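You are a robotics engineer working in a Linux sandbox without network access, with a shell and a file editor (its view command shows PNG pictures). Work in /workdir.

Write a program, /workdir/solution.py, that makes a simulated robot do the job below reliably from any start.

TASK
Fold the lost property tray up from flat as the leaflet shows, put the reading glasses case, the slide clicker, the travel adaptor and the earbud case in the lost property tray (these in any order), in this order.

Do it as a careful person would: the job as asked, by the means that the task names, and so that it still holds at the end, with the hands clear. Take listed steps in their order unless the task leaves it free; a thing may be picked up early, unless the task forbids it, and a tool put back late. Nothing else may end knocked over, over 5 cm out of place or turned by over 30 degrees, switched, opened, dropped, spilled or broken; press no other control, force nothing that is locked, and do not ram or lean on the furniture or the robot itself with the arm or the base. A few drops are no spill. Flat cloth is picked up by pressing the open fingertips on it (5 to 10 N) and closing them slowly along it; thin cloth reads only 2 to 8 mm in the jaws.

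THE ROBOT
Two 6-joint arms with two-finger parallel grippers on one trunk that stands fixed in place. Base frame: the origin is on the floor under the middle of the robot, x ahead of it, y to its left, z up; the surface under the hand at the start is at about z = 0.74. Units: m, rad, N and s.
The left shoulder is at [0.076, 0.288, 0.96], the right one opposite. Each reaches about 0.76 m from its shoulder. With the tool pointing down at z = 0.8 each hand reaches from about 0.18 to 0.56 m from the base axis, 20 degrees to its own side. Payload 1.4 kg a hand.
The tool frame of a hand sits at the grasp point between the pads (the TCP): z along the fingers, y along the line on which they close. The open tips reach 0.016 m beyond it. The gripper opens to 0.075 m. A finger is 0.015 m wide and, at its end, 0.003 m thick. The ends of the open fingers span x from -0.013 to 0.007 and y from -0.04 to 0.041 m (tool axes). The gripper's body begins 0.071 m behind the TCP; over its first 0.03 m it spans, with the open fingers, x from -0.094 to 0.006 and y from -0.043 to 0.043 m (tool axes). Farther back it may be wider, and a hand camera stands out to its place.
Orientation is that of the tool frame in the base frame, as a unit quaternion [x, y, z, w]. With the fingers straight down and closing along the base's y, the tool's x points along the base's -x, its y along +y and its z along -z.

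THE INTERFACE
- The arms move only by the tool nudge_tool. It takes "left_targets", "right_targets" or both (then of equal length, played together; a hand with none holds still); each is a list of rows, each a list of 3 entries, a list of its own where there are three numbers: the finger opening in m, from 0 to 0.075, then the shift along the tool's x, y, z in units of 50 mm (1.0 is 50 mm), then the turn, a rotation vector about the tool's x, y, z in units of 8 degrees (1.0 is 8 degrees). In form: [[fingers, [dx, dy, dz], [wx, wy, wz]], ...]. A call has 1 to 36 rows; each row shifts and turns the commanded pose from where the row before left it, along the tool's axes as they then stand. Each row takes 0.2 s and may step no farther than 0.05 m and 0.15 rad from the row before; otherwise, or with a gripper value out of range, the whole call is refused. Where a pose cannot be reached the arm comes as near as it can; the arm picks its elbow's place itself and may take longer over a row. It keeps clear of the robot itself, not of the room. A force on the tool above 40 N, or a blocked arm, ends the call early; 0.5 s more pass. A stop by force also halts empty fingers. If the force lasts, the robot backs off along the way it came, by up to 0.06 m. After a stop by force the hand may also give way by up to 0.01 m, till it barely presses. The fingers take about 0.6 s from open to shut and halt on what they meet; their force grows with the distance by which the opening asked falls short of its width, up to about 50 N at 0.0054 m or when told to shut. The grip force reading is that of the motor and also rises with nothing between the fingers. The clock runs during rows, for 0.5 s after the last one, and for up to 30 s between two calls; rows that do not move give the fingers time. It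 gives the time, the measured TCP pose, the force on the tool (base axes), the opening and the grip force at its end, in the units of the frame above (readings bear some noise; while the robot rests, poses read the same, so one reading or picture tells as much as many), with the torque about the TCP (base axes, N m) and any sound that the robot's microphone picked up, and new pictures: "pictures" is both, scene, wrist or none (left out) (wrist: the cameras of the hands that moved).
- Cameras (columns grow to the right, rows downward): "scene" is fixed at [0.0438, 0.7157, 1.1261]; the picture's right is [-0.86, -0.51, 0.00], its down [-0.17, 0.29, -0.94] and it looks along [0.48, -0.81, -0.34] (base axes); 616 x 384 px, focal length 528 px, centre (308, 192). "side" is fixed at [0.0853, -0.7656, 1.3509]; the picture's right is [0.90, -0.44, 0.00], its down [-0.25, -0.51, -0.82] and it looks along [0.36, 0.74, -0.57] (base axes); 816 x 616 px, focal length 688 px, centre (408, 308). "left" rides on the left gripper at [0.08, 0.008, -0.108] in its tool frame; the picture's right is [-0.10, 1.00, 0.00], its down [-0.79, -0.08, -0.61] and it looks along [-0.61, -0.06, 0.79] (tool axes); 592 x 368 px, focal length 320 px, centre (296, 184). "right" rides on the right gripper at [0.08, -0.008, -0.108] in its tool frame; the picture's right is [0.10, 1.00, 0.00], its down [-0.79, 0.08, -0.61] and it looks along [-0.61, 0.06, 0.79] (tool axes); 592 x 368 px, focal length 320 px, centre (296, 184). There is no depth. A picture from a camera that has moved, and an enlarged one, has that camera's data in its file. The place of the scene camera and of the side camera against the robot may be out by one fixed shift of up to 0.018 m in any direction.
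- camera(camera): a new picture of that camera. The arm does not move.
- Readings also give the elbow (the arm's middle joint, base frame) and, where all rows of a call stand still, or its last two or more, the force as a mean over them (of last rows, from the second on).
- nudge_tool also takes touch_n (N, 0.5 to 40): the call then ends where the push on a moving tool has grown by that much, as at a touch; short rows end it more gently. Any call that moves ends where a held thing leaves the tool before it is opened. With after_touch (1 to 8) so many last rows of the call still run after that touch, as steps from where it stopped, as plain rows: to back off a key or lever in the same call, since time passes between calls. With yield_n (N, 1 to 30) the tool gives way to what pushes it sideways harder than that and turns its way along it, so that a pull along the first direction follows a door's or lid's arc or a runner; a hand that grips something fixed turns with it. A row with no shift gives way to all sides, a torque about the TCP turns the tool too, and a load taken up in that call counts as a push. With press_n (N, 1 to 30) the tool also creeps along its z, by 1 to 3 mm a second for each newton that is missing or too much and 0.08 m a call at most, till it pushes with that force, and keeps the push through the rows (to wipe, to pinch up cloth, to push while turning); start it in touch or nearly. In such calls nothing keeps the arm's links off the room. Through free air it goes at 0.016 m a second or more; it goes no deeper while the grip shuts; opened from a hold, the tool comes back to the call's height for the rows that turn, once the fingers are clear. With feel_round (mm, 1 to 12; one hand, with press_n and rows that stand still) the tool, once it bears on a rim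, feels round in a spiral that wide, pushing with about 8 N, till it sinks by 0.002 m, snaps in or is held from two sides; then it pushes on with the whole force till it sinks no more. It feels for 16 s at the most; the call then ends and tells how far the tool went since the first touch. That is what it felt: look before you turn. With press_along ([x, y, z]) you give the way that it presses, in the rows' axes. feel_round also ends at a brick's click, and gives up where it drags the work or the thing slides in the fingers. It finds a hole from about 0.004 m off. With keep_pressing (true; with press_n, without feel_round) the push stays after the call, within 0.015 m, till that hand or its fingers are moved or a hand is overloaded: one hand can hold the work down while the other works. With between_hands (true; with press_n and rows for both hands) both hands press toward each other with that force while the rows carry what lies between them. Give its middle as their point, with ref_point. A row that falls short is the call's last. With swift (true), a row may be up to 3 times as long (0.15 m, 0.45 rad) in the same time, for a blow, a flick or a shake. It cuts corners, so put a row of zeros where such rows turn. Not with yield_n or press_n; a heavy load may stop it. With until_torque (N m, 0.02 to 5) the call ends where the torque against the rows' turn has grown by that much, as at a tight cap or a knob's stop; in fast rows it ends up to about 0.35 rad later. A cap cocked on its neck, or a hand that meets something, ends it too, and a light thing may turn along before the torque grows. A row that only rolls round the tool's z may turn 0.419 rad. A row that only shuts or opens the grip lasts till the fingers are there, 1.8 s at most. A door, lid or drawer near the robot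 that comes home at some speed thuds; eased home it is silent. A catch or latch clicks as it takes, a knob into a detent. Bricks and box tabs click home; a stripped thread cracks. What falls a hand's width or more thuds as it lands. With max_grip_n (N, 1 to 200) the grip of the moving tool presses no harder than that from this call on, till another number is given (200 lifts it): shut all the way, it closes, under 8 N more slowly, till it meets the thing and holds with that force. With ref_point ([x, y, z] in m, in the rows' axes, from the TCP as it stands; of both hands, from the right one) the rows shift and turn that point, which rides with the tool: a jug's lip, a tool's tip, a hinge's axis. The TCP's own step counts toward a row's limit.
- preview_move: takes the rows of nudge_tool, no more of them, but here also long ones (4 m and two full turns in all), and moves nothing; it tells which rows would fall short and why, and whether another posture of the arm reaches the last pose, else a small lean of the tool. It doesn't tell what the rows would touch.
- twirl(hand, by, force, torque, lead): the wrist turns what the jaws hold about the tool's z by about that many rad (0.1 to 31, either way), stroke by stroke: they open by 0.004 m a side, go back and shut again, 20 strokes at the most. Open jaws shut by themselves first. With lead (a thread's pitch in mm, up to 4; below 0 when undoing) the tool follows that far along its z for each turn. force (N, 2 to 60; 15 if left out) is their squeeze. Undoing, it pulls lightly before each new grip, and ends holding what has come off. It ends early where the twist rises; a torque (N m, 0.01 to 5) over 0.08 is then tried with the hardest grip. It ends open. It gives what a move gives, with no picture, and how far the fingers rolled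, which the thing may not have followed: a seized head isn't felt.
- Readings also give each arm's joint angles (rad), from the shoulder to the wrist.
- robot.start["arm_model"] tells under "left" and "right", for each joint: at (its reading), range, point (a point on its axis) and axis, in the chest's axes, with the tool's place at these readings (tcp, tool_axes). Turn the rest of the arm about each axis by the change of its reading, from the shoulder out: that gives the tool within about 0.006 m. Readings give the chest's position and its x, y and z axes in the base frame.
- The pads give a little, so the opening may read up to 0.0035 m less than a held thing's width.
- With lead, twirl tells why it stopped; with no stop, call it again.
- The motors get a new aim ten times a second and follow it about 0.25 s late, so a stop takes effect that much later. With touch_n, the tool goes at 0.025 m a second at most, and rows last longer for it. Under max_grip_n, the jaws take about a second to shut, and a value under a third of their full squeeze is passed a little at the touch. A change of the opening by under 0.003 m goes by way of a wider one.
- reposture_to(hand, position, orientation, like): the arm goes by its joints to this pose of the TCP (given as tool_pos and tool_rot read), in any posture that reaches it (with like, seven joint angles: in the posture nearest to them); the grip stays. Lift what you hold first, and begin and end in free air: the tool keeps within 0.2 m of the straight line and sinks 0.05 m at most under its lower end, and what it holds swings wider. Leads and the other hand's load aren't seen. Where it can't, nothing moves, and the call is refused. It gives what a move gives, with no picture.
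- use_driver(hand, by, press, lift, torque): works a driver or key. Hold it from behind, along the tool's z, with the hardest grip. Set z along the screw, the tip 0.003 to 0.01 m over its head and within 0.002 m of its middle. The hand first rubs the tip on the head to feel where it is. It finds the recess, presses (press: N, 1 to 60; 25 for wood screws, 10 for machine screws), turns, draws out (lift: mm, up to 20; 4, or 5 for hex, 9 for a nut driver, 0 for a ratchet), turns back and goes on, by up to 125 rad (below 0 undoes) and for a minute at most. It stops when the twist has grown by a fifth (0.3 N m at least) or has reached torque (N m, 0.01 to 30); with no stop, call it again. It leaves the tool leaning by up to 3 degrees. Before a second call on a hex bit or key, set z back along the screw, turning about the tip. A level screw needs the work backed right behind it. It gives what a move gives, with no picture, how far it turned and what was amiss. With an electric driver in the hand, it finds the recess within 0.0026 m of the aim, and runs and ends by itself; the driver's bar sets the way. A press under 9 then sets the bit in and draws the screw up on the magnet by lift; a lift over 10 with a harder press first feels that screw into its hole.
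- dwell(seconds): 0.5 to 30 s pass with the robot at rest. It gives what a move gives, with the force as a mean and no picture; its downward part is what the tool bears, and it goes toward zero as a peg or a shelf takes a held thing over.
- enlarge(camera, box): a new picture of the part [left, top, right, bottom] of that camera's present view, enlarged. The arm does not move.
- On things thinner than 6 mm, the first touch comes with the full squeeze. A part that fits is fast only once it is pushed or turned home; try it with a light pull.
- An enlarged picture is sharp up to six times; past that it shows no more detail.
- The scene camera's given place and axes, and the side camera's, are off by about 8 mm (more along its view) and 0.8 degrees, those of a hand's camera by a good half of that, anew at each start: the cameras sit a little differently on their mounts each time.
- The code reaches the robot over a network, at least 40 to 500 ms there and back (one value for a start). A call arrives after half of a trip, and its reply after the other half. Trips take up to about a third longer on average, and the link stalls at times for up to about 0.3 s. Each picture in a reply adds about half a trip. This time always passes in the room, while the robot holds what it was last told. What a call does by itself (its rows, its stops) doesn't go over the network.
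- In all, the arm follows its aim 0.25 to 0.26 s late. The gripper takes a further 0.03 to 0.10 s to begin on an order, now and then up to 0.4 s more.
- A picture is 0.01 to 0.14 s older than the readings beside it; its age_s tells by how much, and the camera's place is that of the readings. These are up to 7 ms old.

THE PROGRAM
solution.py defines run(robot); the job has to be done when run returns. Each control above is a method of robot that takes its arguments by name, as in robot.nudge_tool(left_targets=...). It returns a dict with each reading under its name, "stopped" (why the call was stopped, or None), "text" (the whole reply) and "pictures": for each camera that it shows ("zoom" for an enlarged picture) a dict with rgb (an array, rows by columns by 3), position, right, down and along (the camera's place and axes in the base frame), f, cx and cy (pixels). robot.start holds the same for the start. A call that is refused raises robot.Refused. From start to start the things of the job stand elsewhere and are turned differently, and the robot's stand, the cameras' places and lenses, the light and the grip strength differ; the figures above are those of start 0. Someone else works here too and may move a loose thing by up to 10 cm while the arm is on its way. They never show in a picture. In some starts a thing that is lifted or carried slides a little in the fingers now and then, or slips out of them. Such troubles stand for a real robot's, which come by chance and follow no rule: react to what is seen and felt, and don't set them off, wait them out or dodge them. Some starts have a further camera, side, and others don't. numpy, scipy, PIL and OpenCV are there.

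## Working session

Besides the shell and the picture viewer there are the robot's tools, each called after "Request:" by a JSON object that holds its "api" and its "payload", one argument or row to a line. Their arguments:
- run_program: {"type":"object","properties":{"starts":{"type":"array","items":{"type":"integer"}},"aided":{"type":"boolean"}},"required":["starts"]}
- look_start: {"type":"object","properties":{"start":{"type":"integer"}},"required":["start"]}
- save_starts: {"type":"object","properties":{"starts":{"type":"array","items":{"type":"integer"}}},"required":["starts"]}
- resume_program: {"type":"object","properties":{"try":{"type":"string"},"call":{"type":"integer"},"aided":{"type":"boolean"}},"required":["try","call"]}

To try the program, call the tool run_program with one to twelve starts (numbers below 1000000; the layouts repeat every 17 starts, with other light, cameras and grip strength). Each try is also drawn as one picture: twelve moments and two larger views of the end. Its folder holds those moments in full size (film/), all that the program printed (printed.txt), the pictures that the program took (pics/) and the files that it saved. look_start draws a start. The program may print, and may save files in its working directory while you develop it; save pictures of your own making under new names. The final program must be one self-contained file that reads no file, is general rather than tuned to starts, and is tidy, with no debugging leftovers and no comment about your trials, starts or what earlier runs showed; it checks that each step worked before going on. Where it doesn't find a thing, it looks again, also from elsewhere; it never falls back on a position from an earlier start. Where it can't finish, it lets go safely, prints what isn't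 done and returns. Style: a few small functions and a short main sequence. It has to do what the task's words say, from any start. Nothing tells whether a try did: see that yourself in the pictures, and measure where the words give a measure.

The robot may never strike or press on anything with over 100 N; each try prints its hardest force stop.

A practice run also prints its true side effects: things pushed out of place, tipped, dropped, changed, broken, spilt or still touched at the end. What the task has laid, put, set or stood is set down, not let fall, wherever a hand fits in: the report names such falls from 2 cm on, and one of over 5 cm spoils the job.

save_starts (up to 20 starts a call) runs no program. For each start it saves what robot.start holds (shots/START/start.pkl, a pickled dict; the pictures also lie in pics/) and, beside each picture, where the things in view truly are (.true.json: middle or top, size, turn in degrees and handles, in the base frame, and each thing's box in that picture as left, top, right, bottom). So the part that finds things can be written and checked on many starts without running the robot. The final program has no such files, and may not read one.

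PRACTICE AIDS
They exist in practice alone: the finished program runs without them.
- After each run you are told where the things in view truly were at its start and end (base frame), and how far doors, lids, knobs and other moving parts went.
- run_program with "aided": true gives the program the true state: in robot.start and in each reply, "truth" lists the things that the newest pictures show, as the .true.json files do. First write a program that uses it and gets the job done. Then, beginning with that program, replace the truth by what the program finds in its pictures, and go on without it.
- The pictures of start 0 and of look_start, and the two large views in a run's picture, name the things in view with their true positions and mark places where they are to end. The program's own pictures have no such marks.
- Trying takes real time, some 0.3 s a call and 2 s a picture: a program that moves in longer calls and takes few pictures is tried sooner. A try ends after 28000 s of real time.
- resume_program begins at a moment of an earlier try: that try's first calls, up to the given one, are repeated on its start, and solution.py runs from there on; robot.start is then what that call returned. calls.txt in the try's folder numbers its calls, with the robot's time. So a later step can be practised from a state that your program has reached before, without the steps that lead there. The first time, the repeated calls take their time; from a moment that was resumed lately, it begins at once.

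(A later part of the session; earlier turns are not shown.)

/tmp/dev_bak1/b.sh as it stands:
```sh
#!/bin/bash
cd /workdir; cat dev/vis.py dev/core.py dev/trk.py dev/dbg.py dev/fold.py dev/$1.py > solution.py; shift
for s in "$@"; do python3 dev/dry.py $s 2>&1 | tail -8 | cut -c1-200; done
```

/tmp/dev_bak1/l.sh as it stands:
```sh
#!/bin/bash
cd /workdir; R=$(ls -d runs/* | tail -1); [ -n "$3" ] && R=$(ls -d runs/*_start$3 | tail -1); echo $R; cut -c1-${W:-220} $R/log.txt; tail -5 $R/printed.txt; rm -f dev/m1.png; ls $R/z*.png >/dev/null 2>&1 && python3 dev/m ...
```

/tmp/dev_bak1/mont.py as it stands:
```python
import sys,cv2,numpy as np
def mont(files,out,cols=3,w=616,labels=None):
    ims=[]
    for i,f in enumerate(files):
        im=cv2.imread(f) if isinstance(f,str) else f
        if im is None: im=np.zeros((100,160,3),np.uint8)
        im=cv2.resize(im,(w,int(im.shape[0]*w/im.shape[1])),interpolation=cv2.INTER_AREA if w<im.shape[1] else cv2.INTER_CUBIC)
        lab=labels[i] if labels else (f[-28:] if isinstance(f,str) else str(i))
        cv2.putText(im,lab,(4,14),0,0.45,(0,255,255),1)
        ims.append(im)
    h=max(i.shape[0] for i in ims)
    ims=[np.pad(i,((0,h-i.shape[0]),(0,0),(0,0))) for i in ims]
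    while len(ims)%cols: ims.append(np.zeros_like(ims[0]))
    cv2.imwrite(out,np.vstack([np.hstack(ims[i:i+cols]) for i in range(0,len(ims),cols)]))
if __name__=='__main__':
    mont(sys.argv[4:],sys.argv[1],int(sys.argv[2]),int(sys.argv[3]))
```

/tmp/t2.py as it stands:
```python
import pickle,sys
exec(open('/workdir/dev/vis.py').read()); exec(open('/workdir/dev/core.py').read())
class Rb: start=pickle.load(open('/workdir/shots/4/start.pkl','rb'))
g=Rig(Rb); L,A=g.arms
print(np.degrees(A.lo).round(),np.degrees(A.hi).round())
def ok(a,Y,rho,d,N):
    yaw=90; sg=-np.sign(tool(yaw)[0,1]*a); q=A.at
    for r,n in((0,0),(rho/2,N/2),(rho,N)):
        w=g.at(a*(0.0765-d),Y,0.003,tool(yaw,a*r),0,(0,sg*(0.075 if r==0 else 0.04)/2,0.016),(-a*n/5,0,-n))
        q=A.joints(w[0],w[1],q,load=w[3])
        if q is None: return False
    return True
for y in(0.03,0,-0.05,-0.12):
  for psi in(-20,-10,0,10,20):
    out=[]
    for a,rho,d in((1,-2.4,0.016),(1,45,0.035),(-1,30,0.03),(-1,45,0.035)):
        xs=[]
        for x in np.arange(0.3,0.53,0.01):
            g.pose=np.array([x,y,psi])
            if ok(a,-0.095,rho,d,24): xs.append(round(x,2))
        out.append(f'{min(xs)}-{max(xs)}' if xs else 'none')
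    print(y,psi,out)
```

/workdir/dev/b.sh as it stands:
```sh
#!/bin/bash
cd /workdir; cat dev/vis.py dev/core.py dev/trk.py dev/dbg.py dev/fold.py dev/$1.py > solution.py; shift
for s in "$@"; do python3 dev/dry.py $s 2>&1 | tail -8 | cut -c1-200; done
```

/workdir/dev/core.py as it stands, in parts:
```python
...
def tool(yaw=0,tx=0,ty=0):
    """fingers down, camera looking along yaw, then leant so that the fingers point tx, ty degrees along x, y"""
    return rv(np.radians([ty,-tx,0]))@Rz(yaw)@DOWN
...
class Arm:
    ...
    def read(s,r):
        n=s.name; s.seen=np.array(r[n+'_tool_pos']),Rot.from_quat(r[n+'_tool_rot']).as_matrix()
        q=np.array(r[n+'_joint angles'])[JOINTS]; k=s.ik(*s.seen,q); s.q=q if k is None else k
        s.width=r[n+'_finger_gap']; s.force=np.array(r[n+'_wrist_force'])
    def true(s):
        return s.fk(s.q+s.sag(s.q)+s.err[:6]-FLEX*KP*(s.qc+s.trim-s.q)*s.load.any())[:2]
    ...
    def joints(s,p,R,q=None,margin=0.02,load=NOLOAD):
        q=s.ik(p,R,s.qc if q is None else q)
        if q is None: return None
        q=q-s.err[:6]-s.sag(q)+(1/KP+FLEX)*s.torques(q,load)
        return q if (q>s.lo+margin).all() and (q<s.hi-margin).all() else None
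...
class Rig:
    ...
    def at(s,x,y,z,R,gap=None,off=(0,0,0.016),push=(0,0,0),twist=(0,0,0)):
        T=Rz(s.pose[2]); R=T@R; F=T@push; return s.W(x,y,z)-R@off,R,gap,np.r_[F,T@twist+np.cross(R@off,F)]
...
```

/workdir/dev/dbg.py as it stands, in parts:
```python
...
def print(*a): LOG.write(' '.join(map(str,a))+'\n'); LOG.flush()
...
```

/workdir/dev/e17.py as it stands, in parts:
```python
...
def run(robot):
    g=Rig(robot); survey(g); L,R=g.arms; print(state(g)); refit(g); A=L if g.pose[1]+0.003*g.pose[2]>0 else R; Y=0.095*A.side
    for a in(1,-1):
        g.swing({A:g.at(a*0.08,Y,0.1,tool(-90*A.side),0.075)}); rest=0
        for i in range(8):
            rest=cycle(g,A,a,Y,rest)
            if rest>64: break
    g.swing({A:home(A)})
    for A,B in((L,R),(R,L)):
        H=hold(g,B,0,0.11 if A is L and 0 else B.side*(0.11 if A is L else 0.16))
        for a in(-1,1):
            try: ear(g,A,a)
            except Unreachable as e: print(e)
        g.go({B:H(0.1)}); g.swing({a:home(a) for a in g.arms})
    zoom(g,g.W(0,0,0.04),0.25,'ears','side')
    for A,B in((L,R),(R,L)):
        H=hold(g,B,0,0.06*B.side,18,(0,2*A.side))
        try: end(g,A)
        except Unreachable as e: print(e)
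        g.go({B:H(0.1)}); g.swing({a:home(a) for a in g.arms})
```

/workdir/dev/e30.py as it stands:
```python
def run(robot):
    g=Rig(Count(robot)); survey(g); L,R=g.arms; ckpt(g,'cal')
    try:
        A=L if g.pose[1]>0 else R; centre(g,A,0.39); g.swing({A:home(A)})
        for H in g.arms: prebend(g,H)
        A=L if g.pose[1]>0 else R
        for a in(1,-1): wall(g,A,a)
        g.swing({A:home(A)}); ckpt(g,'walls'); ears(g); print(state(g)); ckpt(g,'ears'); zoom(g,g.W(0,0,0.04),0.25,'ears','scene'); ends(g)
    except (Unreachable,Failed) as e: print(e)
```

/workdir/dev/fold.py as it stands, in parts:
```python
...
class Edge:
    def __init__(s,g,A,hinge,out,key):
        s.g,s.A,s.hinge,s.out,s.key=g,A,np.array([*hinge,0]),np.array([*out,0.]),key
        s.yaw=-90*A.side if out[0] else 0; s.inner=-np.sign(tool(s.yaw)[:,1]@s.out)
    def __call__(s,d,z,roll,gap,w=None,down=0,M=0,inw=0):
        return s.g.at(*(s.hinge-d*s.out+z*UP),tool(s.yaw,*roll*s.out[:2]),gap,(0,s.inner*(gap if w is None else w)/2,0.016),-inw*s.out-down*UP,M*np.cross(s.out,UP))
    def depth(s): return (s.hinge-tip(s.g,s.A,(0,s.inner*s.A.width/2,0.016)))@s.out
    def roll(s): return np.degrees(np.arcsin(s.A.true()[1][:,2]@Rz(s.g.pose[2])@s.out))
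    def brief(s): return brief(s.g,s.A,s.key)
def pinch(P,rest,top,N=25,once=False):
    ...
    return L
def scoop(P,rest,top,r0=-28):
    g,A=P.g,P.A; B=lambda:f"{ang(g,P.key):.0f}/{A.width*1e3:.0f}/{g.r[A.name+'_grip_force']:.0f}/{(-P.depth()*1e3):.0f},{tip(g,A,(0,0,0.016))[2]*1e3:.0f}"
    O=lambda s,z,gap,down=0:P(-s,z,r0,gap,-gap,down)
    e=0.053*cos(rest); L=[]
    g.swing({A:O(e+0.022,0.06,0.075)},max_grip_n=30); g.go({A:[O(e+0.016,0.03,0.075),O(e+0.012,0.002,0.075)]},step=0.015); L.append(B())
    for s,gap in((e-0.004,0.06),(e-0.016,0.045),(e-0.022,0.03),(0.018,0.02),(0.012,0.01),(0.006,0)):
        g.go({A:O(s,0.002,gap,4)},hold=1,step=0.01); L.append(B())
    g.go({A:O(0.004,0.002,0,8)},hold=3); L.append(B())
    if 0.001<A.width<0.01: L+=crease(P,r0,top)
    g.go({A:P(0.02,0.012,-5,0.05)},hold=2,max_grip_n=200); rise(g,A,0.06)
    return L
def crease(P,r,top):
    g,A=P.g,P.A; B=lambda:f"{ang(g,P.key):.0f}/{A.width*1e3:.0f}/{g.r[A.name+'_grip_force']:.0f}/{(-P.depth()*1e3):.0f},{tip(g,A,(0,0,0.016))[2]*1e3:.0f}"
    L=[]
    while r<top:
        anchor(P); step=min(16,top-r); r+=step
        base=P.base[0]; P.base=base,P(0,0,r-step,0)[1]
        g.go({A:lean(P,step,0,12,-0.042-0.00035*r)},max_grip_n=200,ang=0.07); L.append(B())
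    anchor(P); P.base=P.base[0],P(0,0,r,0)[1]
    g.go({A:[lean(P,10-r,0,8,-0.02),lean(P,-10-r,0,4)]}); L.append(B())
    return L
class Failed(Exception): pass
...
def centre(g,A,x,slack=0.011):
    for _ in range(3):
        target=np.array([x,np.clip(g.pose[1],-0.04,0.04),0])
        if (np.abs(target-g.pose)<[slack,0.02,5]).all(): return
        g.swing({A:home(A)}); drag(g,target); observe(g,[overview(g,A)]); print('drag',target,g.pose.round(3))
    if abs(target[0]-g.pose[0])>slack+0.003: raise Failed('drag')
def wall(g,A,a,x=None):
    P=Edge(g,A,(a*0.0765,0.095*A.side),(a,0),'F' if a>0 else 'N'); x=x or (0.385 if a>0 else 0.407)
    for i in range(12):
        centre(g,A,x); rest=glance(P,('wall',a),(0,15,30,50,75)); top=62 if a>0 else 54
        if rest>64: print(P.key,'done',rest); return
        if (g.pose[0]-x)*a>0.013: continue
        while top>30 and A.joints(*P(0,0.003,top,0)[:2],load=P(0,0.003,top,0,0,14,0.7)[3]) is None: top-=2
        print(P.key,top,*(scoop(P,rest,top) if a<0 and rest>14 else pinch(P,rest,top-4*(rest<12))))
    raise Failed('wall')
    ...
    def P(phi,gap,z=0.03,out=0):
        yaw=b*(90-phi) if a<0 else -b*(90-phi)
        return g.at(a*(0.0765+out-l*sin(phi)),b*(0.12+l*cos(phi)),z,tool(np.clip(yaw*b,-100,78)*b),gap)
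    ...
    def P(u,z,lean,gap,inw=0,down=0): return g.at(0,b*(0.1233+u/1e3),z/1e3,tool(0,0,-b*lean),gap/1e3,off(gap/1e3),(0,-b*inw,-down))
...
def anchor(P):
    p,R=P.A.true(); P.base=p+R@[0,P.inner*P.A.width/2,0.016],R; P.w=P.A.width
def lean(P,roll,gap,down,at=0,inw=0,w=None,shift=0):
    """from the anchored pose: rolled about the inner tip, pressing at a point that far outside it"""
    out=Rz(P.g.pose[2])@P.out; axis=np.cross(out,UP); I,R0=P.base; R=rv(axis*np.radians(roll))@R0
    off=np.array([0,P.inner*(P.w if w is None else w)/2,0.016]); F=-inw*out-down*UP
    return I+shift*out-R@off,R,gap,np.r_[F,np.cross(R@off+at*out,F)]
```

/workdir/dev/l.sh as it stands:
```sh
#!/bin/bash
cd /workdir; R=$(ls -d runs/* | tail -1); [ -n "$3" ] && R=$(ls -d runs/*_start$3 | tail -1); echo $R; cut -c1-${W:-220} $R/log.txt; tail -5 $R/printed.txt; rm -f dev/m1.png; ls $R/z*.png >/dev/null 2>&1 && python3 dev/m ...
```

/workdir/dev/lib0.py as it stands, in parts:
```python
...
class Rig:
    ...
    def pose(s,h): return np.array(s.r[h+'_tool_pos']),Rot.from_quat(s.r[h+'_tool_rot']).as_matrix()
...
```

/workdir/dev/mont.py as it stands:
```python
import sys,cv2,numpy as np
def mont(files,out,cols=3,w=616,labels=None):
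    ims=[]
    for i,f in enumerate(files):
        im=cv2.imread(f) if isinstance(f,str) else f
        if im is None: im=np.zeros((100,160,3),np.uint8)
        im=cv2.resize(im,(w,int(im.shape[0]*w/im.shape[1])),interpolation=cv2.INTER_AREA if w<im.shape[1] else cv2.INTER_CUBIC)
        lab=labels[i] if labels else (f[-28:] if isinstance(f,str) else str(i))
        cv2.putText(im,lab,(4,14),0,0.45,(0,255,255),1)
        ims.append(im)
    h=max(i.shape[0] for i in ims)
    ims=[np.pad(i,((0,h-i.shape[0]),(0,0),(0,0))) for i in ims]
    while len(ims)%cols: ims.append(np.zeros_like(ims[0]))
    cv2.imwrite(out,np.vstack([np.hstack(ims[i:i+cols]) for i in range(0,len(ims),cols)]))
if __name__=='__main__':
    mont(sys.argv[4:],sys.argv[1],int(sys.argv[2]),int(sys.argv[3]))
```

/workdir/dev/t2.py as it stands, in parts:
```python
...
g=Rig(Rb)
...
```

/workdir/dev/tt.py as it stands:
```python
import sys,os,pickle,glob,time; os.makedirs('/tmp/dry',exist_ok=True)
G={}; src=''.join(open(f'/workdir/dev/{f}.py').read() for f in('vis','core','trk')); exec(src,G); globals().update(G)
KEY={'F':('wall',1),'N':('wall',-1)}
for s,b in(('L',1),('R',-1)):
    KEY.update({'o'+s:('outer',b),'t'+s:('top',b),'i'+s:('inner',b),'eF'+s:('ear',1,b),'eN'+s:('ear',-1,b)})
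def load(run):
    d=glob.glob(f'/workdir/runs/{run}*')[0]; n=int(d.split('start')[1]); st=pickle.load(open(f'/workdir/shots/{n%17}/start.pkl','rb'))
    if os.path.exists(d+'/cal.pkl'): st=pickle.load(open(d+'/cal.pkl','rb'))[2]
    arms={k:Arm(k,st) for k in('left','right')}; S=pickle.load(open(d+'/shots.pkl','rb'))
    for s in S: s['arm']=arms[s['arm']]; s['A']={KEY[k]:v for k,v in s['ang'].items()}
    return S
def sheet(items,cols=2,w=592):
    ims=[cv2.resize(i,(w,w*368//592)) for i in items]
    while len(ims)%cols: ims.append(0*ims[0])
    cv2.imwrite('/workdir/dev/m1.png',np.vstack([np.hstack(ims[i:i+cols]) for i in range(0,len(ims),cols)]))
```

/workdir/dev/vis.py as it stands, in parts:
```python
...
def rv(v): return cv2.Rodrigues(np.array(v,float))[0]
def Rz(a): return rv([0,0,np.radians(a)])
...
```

Request:
{"api": "run_program", "payload": {
  "starts": [4],
  "aided": true
}}

```text
start 4: the program ran to its end; ended at 736 s after 484 calls; force stops 20, the hardest at 40 N; side effects: none; picture: runs/046_start4/film.png
truly, at the start (base frame, m): lost property tray middle [0.401, -0.001, 0.741], turned 97.0 degrees; reading glasses case middle [0.439, 0.33, 0.756], turned -54.0 degrees; lost property tray inside top [0.397, -0.002, 0.743], turned 97.0 degrees; slide clicker middle [0.426, -0.485, 0.75], turned 120.0 degrees; travel adaptor middle [0.309, -0.352, 0.759], turned -102.0 degrees; earbud case middle [0.292, 0.314, 0.752], turned 23.0 degrees; lost property tray right back ear middle [0.282, 0.14, 0.741], turned to 0.0 degrees (shut 90.0, open 0.0); lost property tray right outer wall middle [0.384, 0.148, 0.741], turned to 0.0 degrees (shut 90.0, open 0.0); lost property tray right wall top middle [0.38, 0.177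, 0.741], turned to 0.0 degrees (shut 90.0, open 0.0); lost property tray right inner wall middle [0.377, 0.207, 0.741], turned to 0.0 degrees (shut 90.0, open 0.0); lost property tray back wall middle [0.299, -0.013, 0.741], turned to 0.0 degrees (shut 90.0, open 0.0); lost property tray right front ear middle [0.485, 0.164, 0.741], turned to 0.0 degrees (shut 90.0, open 0.0); lost property tray left back ear middle [0.318, -0.166, 0.741], turned to 0.0 degrees (shut 90.0, open 0.0); lost property tray front wall middle [0.504, 0.011, 0.741], turned to 0.0 degrees (shut 90.0, open 0.0); lost property tray left wall top middle [0.422, -0.18, 0.741], turned to 0.0 degrees (shut 90.0, open 0.0); lost property tray left outer wall middle [0.419, -0.15, 0.741], turned to 0.0 degrees (shut 90.0, open 0.0)
truly, at the end (base frame, m): lost property tray middle [0.46, -0.002, 0.742], turned 90.0 degrees; reading glasses case middle [0.439, 0.33, 0.756], turned -54.0 degrees; lost property tray inside top [0.456, -0.002, 0.743], turned 90.0 degrees; slide clicker middle [0.426, -0.485, 0.75], turned 120.0 degrees; travel adaptor middle [0.309, -0.352, 0.759], turned -102.0 degrees; earbud case middle [0.292, 0.314, 0.752], turned 23.0 degrees; lost property tray left back ear middle [0.36, -0.156, 0.75], turned to 0.3 degrees (shut 90.0, open 0.0); lost property tray back wall middle [0.358, -0.002, 0.751], turned to 20.1 degrees (shut 90.0, open 0.0); lost property tray left outer wall middle [0.46, -0.152, 0.742], turned to 0.2 degrees (shut 90.0, open 0.0); lost property tray left wall top middle [0.46, -0.182, 0.742], turned to 0.2 degrees (shut 90.0, open 0.0); lost property tray left inner wall middle [0.461, -0.21, 0.747], turned to 11.2 degrees (shut 90.0, open 0.0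); lost property tray left front ear middle [0.548, -0.155, 0.765], turned to -8.6 degrees (shut 90.0, open 0.0); lost property tray front wall middle [0.543, -0.001, 0.767], turned to 76.3 degrees (shut 90.0, open 0.0); lost property tray right back ear middle [0.359, 0.152, 0.75], turned to 0.0 degrees (shut 90.0, open 0.0); lost property tray right inner wall middle [0.459, 0.207, 0.747], turned to 11.0 degrees (shut 90.0, open 0.0); lost property tray right wall top middle [0.459, 0.178, 0.742], turned to 0.3 degrees (shut 90.0, open 0.0)
truly, parts that move: lost property tray right back ear turns from 90 (shut) to 0 (open) degrees: 0 at the start, 0 to 0.1 on the way, 0 at the end; lost property tray right outer wall turns from 90 (shut) to 0 (open) degrees: 0 at the start, -0.2 to 0.3 on the way, -0 at the end; lost property tray right wall top turns from 90 (shut) to 0 (open) degrees: 0 at the start, 0 to 11.1 on the way, 0.3 at the end; lost property tray right inner wall turns from 90 (shut) to 0 (open) degrees: 0 at the start, -0.2 to 33.3 on the way, 11 at the end; lost property tray back wall turns from 90 (shut) to 0 (open) degrees: 0 at the start, 0 to 44.4 on the way, 20.1 at the end; lost property tray right front ear turns from 90 (shut) to 0 (open) degrees: 0 at the start, -22.3 to 0.1 on the way, -8.7 at the end; lost property tray left back ear turns from 90 (shut) to 0 (open) degrees: 0 at the start, 0 to 1.5 on the way, 0.3 at the end; lost property tray front wall turns from 90 (shut) to 0 (open) degrees: 0 at the start, 0 to 147.9 on the way, 76.3 at the end
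```

```bash
cd /workdir; dev/l.sh 4 400
```

```text
runs/046_start4
CAL [ 0.3918 -0.0027  7.2019] 1478 1634 0.2 [2, 2]
CKPT cal 13
drag [ 0.39   -0.0027  0.    ] [ 0.389 -0.002  4.018]
iL -0/61/11 -0/61/10 5/60/8 11/59/10 22/52/14 33/52/11
iR -0/61/8 -0/60/12 6/60/9 11/59/9 20/56/7 34/53/11
F 62 0/59/0 0/58/12 11/58/10 22/56/11 7/38/0
F 62 7/59/0 7/51/8 15/51/16 25/50/14 36/50/11 46/49/8 56/49/16 64/49/15
drag [ 0.385  -0.0036  0.    ] [ 0.389 -0.004  2.306]
F 62 28/54/0 29/45/14 38/44/11 48/44/16 58/43/13 69/42/10 80/41/13 92/41/11 94/41/10 c119/22/2 c143/4/36 148/3/60/11,10 84/2/60/31,19
F done 78.5475129958531
N 44 0/61/8 0/60/11 12/60/9 4/50/0 4/14/0
N 46 4/60/2 4/54/12 13/54/9 23/52/12 34/52/9 42/49/15 44/49/15
STOP the force on the tool passed i []
N 48 18/75/0/-2,22 18/60/0/4,18 18/45/0/11,14 18/29/0/18,10 18/25/0/19,9 25/13/28/-7,16 26/12/29/-10,17 26/12/29/-11,18
drag [ 0.407  -0.0029  0.    ] [ 0.442 -0.005 -0.327]
drag [ 0.407  -0.0053  0.    ] [ 0.416 -0.005 -0.416]
STOP the force on the tool passed i []
N 44 20/75/0/-7,22 20/60/0/0,18 20/45/0/7,14 20/30/0/13,10 21/20/3/13,10 27/14/27/-5,16 30/12/29/-9,18 30/12/29/-10,18
STOP the force on the tool passed i []
STOP the force on the tool passed i []
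N 36 19/75/0/-3,20 19/60/0/4,17 19/46/0/12,13 19/31/0/18,10 21/19/3/18,10 27/13/25/-2,16 30/11/27/-7,18 30/11/26/-9,19
drag [ 0.407  -0.0012  0.    ] [ 0.444 -0.003 -0.148]
drag [ 0.407  -0.0029  0.    ] [ 0.411 -0.004 -0.022]
STOP the force on the tool passed i []
STOP the force on the tool passed i []
N 44 19/75/0/-3,21 19/60/0/5,17 19/45/1/12,13 19/30/0/21,10 19/19/2/16,10 24/13/22/-4,15 24/13/27/-7,15 24/13/26/-8,16
STOP the force on the tool passed i []
STOP the force on the tool passed i []
STOP the force on the tool passed i []
N 36 19/75/0/5,19 19/65/0/11,17 19/45/1/17,12 19/35/0/19,11 20/20/0/3,12 15/14/27/4,8 15/14/26/4,9 15/14/26/3,9
drag [0.407  0.0008 0.    ] [ 0.439 -0.004 -0.796]
drag [ 0.407  -0.0035  0.    ] [ 0.409 -0.003 -0.548]
STOP the force on the tool passed i []
STOP the force on the tool passed i []
N 44 15/75/0/1,20 15/60/0/9,17 15/50/0/14,14 15/30/1/20,10 16/20/2/24,9 23/12/22/-8,16 23/12/29/-8,16 23/12/29/-10,16
  seen 24.1/18.0 miss 0.016 [ 0.446  0.001 -0.883]  tray 12,-0,1 -
STOP the force on the tool passed i []
STOP the force on the tool passed i []
N 36 18/75/0/-8,22 18/60/0/0,17 18/44/0/7,13 18/40/0/11,12 17/20/10/6,8 24/14/23/-6,14 26/12/29/-9,16 26/12/28/-10,17
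drag [0.407  0.0006 0.    ] [ 0.445 -0.003  0.471]
drag [ 0.407 -0.003  0.   ] [ 0.41  -0.004  0.844]
  seen 25.2/18.7 miss 0.016 [ 0.409 -0.003  0.789]  tray 12,-1,1 -
STOP the force on the tool passed i []
STOP the force on the tool passed i []
N 44 19/75/0/-6,21 19/60/0/0,18 19/50/0/6,15 19/30/0/14,10 19/20/0/12,10 27/12/26/-5,17 27/12/25/-7,17 27/12/26/-8,17
STOP the force on the tool passed i []
STOP the force on the tool passed i []
N 38 18/75/0/-2,21 18/60/0/7,17 18/45/0/12,13 18/35/0/18,11 20/19/4/18,10 27/12/23/-7,17 27/12/29/-7,17 27/12/29/-8,18
drag [ 0.407  -0.0002  0.    ] [ 0.447 -0.001  2.366]
drag [ 0.407  -0.0009  0.    ] [ 0.407 -0.004  1.012]
  seen 23.6/18.5 miss 0.014 [ 0.407 -0.002  0.909]  tray 11,-1,1 -
STOP the force on the tool passed i []
STOP the force on the tool passed i []
STOP the force on the tool passed i []
N 44 18/75/0/-3,21 18/60/0/3,18 18/45/0/10,13 18/31/0/14,10 18/20/7/2,9 24/14/18/-8,14 27/12/28/-10,17 27/12/27/-11,18
wall
```

```bash
cd /workdir; cat > dev/t9.py <<'E'
exec(open('/workdir/dev/t2.py').read().split('for psi in')[0])
np.set_printoptions(precision=2,suppress=True); L,R=g.arms
def W(a,Y,r,pitch,d=0,flip=0):
    R=tool(-90+180*flip,a*r,0)@rv([0,np.radians(pitch),0]); return g.at(a*(0.0765-d),Y,0.003,R,0)[:2]
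def rng(a,Y,pitch,flip):
    out=[]
    for sg in(-1,1):
        r=0; q=L.joints(*W(a,Y,0,pitch,-0.03,flip),L.at)
        if q is None: return None
        while q is not None and abs(r)<80:
            r+=2*sg; q0=q; q=L.joints(*W(a,Y,r,pitch,-0.03*(sg<0),flip),q,0.04)
        out.append(r-2*sg)
    return out,q0.round(1).tolist()
for a,x in((-1,0.407),(1,0.385)):
  g.pose=np.array([x,0,0])
  for flip in(0,1):
    for pitch in(-40,-30,-20,-10,0,10,20,30,40):
        print(a,flip,pitch,W(a,.095,0,pitch,0,flip)[1][:,2].round(1),rng(a,0.095,pitch,flip))
E
python3 dev/t9.py | grep -v None
```

```text
-1 0 -40 [ 0.  -0.6 -0.8] ([-38, 54], [0.3, 1.2, 1.2, 1.5, 0.6, -1.3])
-1 0 -30 [ 0.  -0.5 -0.9] ([-46, 50], [0.4, 1.2, 1.1, 1.5, 0.8, -1.3])
-1 0 -20 [ 0.  -0.3 -0.9] ([-56, 46], [0.4, 1.2, 1.1, 1.5, 0.9, -1.2])
-1 0 -10 [ 0.  -0.2 -1. ] ([-70, 42], [0.5, 1.2, 1.1, 1.5, 1.1, -1.2])
-1 0 0 [ 0.  0. -1.] ([-78, 38], [0.6, 1.2, 1.0, 1.5, 1.2, -1.1])
-1 0 10 [-0.   0.2 -1. ] ([-78, 32], [0.7, 1.2, 1.0, 1.5, 1.4, -1.0])
-1 0 20 [-0.   0.3 -0.9] ([-78, 26], [0.7, 1.2, 1.0, 1.5, 1.5, -0.9])
-1 0 30 [-0.   0.5 -0.9] ([-78, 18], [0.8, 1.2, 1.0, 1.5, 1.7, -0.8])
-1 0 40 [-0.   0.6 -0.8] ([-74, 6], [0.9, 1.3, 1.0, 1.5, 1.9, -0.6])
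-1 1 20 [-0.  -0.3 -0.9] ([-8, 52], [0.3, 1.2, 1.3, 1.5, 1.0, 1.8])
-1 1 30 [-0.  -0.5 -0.9] ([-38, 56], [0.2, 1.2, 1.3, 1.5, 0.9, 1.7])
-1 1 40 [-0.  -0.6 -0.8] ([-36, 62], [0.1, 1.3, 1.4, 1.5, 0.7, 1.7])
1 0 -40 [ 0.  -0.6 -0.8] ([-24, 58], [0.4, 0.9, 2.5, -1.4, 1.3, -1.3])
1 0 -30 [ 0.  -0.5 -0.9] ([-20, 62], [0.6, 1.0, 2.5, -1.5, 1.6, -1.3])
1 0 -20 [ 0.  -0.3 -0.9] ([-16, 66], [0.7, 1.0, 2.4, -1.5, 1.8, -1.3])
1 0 -10 [ 0.  -0.2 -1. ] ([-12, 70], [0.8, 1.0, 2.3, -1.5, 2.1, -1.3])
1 0 0 [ 0.  0. -1.] ([-8, 76], [0.8, 1.1, 2.2, -1.5, 2.4, -1.3])
1 0 10 [-0.   0.2 -1. ] ([-2, 78], [0.9, 1.2, 2.1, -1.3, 2.6, -1.3])
1 1 -10 [ 0.   0.2 -1. ] ([-12, 0], [0.4, 1.0, 1.2, 1.0, 1.7, 2.0])
1 1 0 [ 0.  0. -1.] ([-16, 66], [0.6, 1.0, 2.5, -1.4, 2.1, 1.8])
1 1 10 [-0.  -0.2 -1. ] ([-20, 64], [0.5, 1.0, 2.5, -1.5, 1.8, 1.8])
1 1 20 [-0.  -0.3 -0.9] ([-22, 62], [0.4, 1.0, 2.5, -1.5, 1.5, 1.7])
1 1 30 [-0.  -0.5 -0.9] ([-26, 60], [0.3, 1.0, 2.4, -1.4, 1.3, 1.7])
1 1 40 [-0.  -0.6 -0.8] ([-30, 62], [0.2, 1.1, 2.3, -1.5, 1.0, 1.7])
```

```bash
cd /workdir; python3 - <<'E'
s=open('dev/fold.py').read()
a=s.index('def scoop'); b=s.index('def crease'); s=s[:a]+s[b:]
s=s.replace("(scoop(P,rest,top) if a<0 and rest>14 else pinch(P,rest,top-4*(rest<12)))","pinch(P,rest,top)")
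s=s.replace("def __init__(s,g,A,hinge,out,key):","def __init__(s,g,A,hinge,out,key,pitch=0):\n        s.pitch=rv([0,np.radians(pitch),0])")
s=s.replace("tool(s.yaw,*roll*s.out[:2]),gap,(0,s.inner","tool(s.yaw,*roll*s.out[:2])@s.pitch,gap,(0.005,s.inner")
s=s.replace("s.A.true()[1][:,2]@Rz(s.g.pose[2])@s.out","(s.A.true()[1]@s.pitch.T)[:,2]@Rz(s.g.pose[2])@s.out")
s=s.replace("p+R@[0,P.inner*P.A.width/2,0.016]","p+R@[0.005,P.inner*P.A.width/2,0.016]").replace("off=np.array([0,P.inner*(P.w","off=np.array([0.005,P.inner*(P.w")
s=s.replace("'F' if a>0 else 'N'); x=x or (0.385 if a>0 else 0.407)","'F' if a>0 else 'N',-10 if a>0 else -20); x=0.398")
s=s.replace("top=62 if a>0 else 54","top=58 if a>0 else 54").replace("if (g.pose[0]-x)*a>0.013: continue","if abs(g.pose[0]-x)>0.02: continue").replace("centre(g,A,x); rest","centre(g,A,x,0.015); rest").replace("for i in range(12):\n        centre","for i in range(8):\n        centre")
open('dev/fold.py','w').write(s)
s=open('dev/e30.py').read().replace("centre(g,A,0.39)","centre(g,A,0.395)"); open('dev/e30.py','w').write(s)
E
dev/b.sh e30 4
```

```text
dry done  0, 0] [0, 0, 0, 0]
 press (6,-19) g0 b(0.0,-0.0) [0, 0, 0] [0, 0, 0, 0]
 open (-25,22) g40 b(0.0,-0.0) [0, 0, 0] [0, 0, 0, 0]
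 | tray 6,4,1 7 tilt 0
```

Request:
{"api": "run_program", "payload": {
  "starts": [4],
  "aided": true
}}

```text
start 4: the program ran to its end; ended at 669 s after 447 calls; force stops 1, the hardest at 40 N; side effects: none; picture: runs/047_start4/film.png
truly, at the start (base frame, m): lost property tray middle [0.401, -0.001, 0.741], turned 97.0 degrees; reading glasses case middle [0.439, 0.33, 0.756], turned -54.0 degrees; lost property tray inside top [0.397, -0.002, 0.743], turned 97.0 degrees; slide clicker middle [0.426, -0.485, 0.75], turned 120.0 degrees; travel adaptor middle [0.309, -0.352, 0.759], turned -102.0 degrees; earbud case middle [0.292, 0.314, 0.752], turned 23.0 degrees; lost property tray right back ear middle [0.282, 0.14, 0.741], turned to 0.0 degrees (shut 90.0, open 0.0); lost property tray right outer wall middle [0.384, 0.148, 0.741], turned to 0.0 degrees (shut 90.0, open 0.0); lost property tray right wall top middle [0.38, 0.177, 0.741], turned to 0.0 degrees (shut 90.0, open 0.0); lost property tray right inner wall middle [0.377, 0.207, 0.741], turned to 0.0 degrees (shut 90.0, open 0.0); lost property tray back wall middle [0.299, -0.013, 0.741], turned to 0.0 degrees (shut 90.0, open 0.0); lost property tray right front ear middle [0.485, 0.164, 0.741], turned to 0.0 degrees (shut 90.0, open 0.0); lost property tray left back ear middle [0.318, -0.166, 0.741], turned to 0.0 degrees (shut 90.0, open 0.0); lost property tray front wall middle [0.504, 0.011, 0.741], turned to 0.0 degrees (shut 90.0, open 0.0); lost property tray left wall top middle [0.422, -0.18, 0.741], turned to 0.0 degrees (shut 90.0, open 0.0); lost property tray left outer wall middle [0.419, -0.15, 0.741], turned to 0.0 degrees (shut 90.0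, open 0.0)
truly, at the end (base frame, m): lost property tray middle [0.409, 0.015, 0.741], turned 87.0 degrees; reading glasses case middle [0.439, 0.33, 0.756], turned -55.0 degrees; lost property tray inside top [0.405, 0.015, 0.743], turned 87.0 degrees; slide clicker middle [0.426, -0.485, 0.75], turned 120.0 degrees; travel adaptor middle [0.309, -0.352, 0.759], turned -102.0 degrees; earbud case middle [0.292, 0.314, 0.752], turned 23.0 degrees; lost property tray right back ear middle [0.363, 0.145, 0.775], turned to 75.8 degrees (shut 90.0, open 0.0); lost property tray right inner wall middle [0.418, 0.216, 0.762], turned to 40.5 degrees (shut 90.0, open 0.0); lost property tray left inner wall middle [0.4, -0.187, 0.762], turned to 41.3 degrees (shut 90.0, open 0.0); lost property tray left back ear middle [0.352, -0.111, 0.775], turned to 76.3 degrees (shut 90.0, open 0.0); lost property tray right wall top middle [0.417, 0.194, 0.743], turned to 2.1 degrees (shut 90.0, open 0.0); lost property tray left wall top middle [0.401, -0.165, 0.744], turned to 2.4 degrees (shut 90.0, open 0.0); lost property tray right outer wall middle [0.416, 0.164, 0.742], turned to 1.6 degrees (shut 90.0, open 0.0); lost property tray left outer wall middle [0.402, -0.135, 0.742], turned to 1.9 degrees (shut 90.0, open 0.0); lost property tray right front ear middle [0.466, 0.141, 0.775], turned to 75.7 degrees (shut 90.0, open 0.0); lost property tray left front ear middle [0.455, -0.116, 0.775], turned to 76.1 degrees (shut 90.0, open 0.0)
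truly, parts that move: lost property tray right back ear turns from 90 (shut) to 0 (open) degrees: 0 at the start, -6.4 to 149 on the way, 75.8 at the end; lost property tray right outer wall turns from 90 (shut) to 0 (open) degrees: 0 at the start, -0.2 to 9.7 on the way, 1.6 at the end; lost property tray right wall top turns from 90 (shut) to 0 (open) degrees: 0 at the start, 0 to 15.5 on the way, 2.1 at the end; lost property tray right inner wall turns from 90 (shut) to 0 (open) degrees: 0 at the start, -0.2 to 84.3 on the way, 40.5 at the end; lost property tray back wall turns from 90 (shut) to 0 (open) degrees: 0 at the start, 0 to 139.6 on the way, 73.5 at the end; lost property tray right front ear turns from 90 (shut) to 0 (open) degrees: 0 at the start, -10.2 to 148.8 on the way, 75.7 at the end; lost property tray left back ear turns from 90 (shut) to 0 (open) degrees: 0 at the start, -6.4 to 150 on the way, 76.3 at the end; lost property tray front wall turns from 90 (shut) to 0 (open) degrees: 0 at the start, 0 to 140.1 on the way, 74.2 at the end
```

```bash
cd /workdir; dev/l.sh 4 400
```

```text
runs/047_start4
CAL [ 0.3921 -0.0029  7.0847] 1471 1629 0.2 [2, 2]
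CKPT cal 13
drag [ 0.395  -0.0029  0.    ] [ 0.395 -0.003  1.594]
iL -0/60/6 -0/59/13 5/58/11 11/58/11 19/54/10 29/53/9
iR -0/61/8 -0/61/7 5/60/10 11/59/11 17/55/7 31/52/11
  seen 15.1/9.9 miss 0.016 [ 0.396 -0.001  0.911]  tray 9,0,2 0 t
STOP the arm was blocked (hand on s []
F 58 -0/60/2 0/60/9 11/59/10 22/58/9 8/44/0 8/0/46
STOP the arm was blocked; the comma []
F 58 7/59/0 7/58/10 19/57/17 30/56/11 15/45/0
STOP the arm was blocked (hand on s []
F 58 12/58/0 12/53/15 22/52/13 33/52/10 17/46/0
STOP the arm was blocked (hand on s []
F 58 17/58/0 18/56/8 29/55/14 41/53/9 49/46/5
STOP the arm was blocked (hand on s []
F 58 21/56/0 22/53/13 33/52/8 44/49/9 56/44/6
STOP the arm was blocked (hand on s []
F 58 25/56/1 27/54/11 40/52/11 52/50/9 60/43/5
STOP the arm was blocked (hand on s []
STOP the force on the tool passed i []
F 58 29/54/0 29/48/11 40/46/10 52/44/9 64/40/6 c72/32/20 c82/23/15 c112/4/4 129/2/60/-2,9 140/3/60/-4,12 81/2/60/-2,6
F done 75.70388294983735
STOP the held thing left the tool;  []
N 54 1/59/0 1/51/15 10/50/12 20/50/11 4/38/0
N 54 4/60/3 4/56/13 15/56/12 23/55/9 7/40/0
N 54 7/59/1 7/55/9 16/54/15 27/54/11 37/48/13 46/48/14 57/48/14 61/48/14
N 54 28/54/1 28/53/9 40/52/10 51/50/9 62/46/7 72/44/11 82/43/10 86/43/9 c100/27/7 c136/8/4 140/2/61/-26,17 82/2/60/-15,25
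N done 72.44443272858709
CKPT walls 315
look 0.02802976251146672 [ 0.4061  0.015  -2.2605]
eNL 12°/2mm/60N/(-0,-1,2) 84°/2mm/60N/(-5,0,1) 149°/2mm/60N/(-6,-1,2) -> 76.1
eFL 6°/2mm/61N/(2,-1,4) 84°/2mm/60N/(-12,4,1) 149°/2mm/60N/(10,-5,1) -> 75.8
look 0.013548658757090135 [ 0.4038  0.0135 -2.4193]
eNR 14°/2mm/60N/(-0,0,1) 86°/2mm/60N/(-8,-4,1) 150°/2mm/61N/(6,9,-2) -> 76.5
eFR 6°/2mm/60N/(2,2,3) 84°/2mm/60N/(9,4,0) 149°/2mm/60N/(-6,-4,0) -> 76.1
F=90.9 N=88.3 eFL=75.6 eFR=76.1 eNL=75.9 eNR=76.4 iL=8.7 iR=9.8 oR=0.5 tL=1.6 tR=1.5 | tray 8,1,2 -1 tilt 0
CKPT ears 359
look 0.026475657653075642 [ 0.4037  0.0126 -2.2652]
 (120, 4) (121,4) g4 b(1.0,0.9) [1, 2, 9] [74, 74, 76, 76]
 (102, 4) (113,1) g4 b(6.0,0.1) [0, 0, 8] [74, 74, 76, 76]
 (92, 24) (106,24) g4 b(6.0,2.6) [0, 10, 25] [74, 74, 76, 76]
 (70, 55) (68,55) g4 b(-1.4,-1.1) [8, 9, 66] [74, 74, 76, 76]
 (38, 76) (36,78) g20 b(-2.4,-1.8) [3, 2, 41] [74, 74, 76, 76]
 (8, 81) (6,82) g48 b(-2.4,-1.8) [3, 2, 41] [74, 74, 76, 76]
 (-18, 76) (-18,74) g48 b(-2.7,-5.0) [3, 2, 41] [74, 74, 76, 76]
 (-34, 72) (-36,74) g48 b(-2.7,-5.0) [3, 2, 41] [74, 74, 80, 76]
 (-36, 57) (-33,49) g41 b(-5.0,-6.0) [3, 2, 41] [72, 74, 78, 76]
 (-33, 38) (-34,39) g36 b(-5.0,-6.0) [3, 2, 41] [71, 74, 82, 76]
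 (-26, 24) (-23,23) g28 b(-1.4,-5.0) [3, 2, 41] [71, 74, 81, 76]
 pinch (-8,12) g2 b(-0.0,-0.0) [3, 2, 41] [71, 74, 91, 76]
 press (-6,3) g2 b(-0.0,-0.0) [3, 2, 41] [79, 74, 89, 76]
 open (-19,13) g40 b(-0.0,-0.0) [2, 2, 41] [74, 74, 76, 76]
F=74.3 N=73.5 eFL=75.8 eFR=76.0 eNL=75.9 eNR=76.4 iL=40.6 iR=9.8 oL=1.6 oR=0.5 tL=2.1 tR=1.5 | tray 8,2,1 -1 tilt 0
look 0.03157257287566407 [ 0.401   0.0152 -2.4753]
 (120, 4) (119,3) g4 b(-0.3,-0.7) [0, 2, 10] [74, 74, 76, 76]
 (102, 4) (115,2) g3 b(6.0,-0.3) [0, 0, 10] [74, 74, 76, 76]
 (92, 24) (108,22) g3 b(6.0,6.0) [0, 8, 26] [74, 74, 76, 76]
 (70, 55) (69,54) g4 b(-2.0,-1.0) [8, 9, 66] [74, 74, 76, 76]
 (38, 76) (37,75) g20 b(-4.6,-1.6) [2, 2, 41] [74, 74, 76, 76]
 (8, 81) (8,79) g48 b(-4.5,-2.6) [2, 2, 41] [74, 74, 76, 76]
 (-18, 76) (-18,72) g48 b(-4.2,-6.0) [2, 2, 41] [74, 74, 76, 76]
 (-34, 72) (-36,74) g48 b(-4.2,-6.0) [2, 2, 41] [74, 74, 79, 76]
 (-36, 57) (-37,56) g42 b(-4.2,-6.0) [2, 2, 41] [74, 74, 81, 76]
 (-33, 38) (-36,37) g36 b(-5.9,-6.0) [2, 2, 41] [74, 74, 86, 76]
 (-26, 24) (-25,23) g28 b(-1.6,-5.5) [2, 2, 41] [74, 74, 85, 76]
 pinch (-9,11) g2 b(0.0,-0.0) [2, 2, 41] [74, 74, 92, 76]
 press (-5,4) g2 b(0.0,-0.0) [2, 2, 41] [74, 74, 90, 76]
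 open (-21,14) g40 b(0.0,-0.0) [2, 2, 41] [74, 74, 76, 76]
F=74.3 N=73.5 eFL=75.7 eFR=76.1 eNL=75.8 eNR=76.3 iL=40.6 iR=41.3 oL=1.6 oR=1.9 tL=2.1 tR=2.4 | tray 9,-1,1 -1 tilt 0
```

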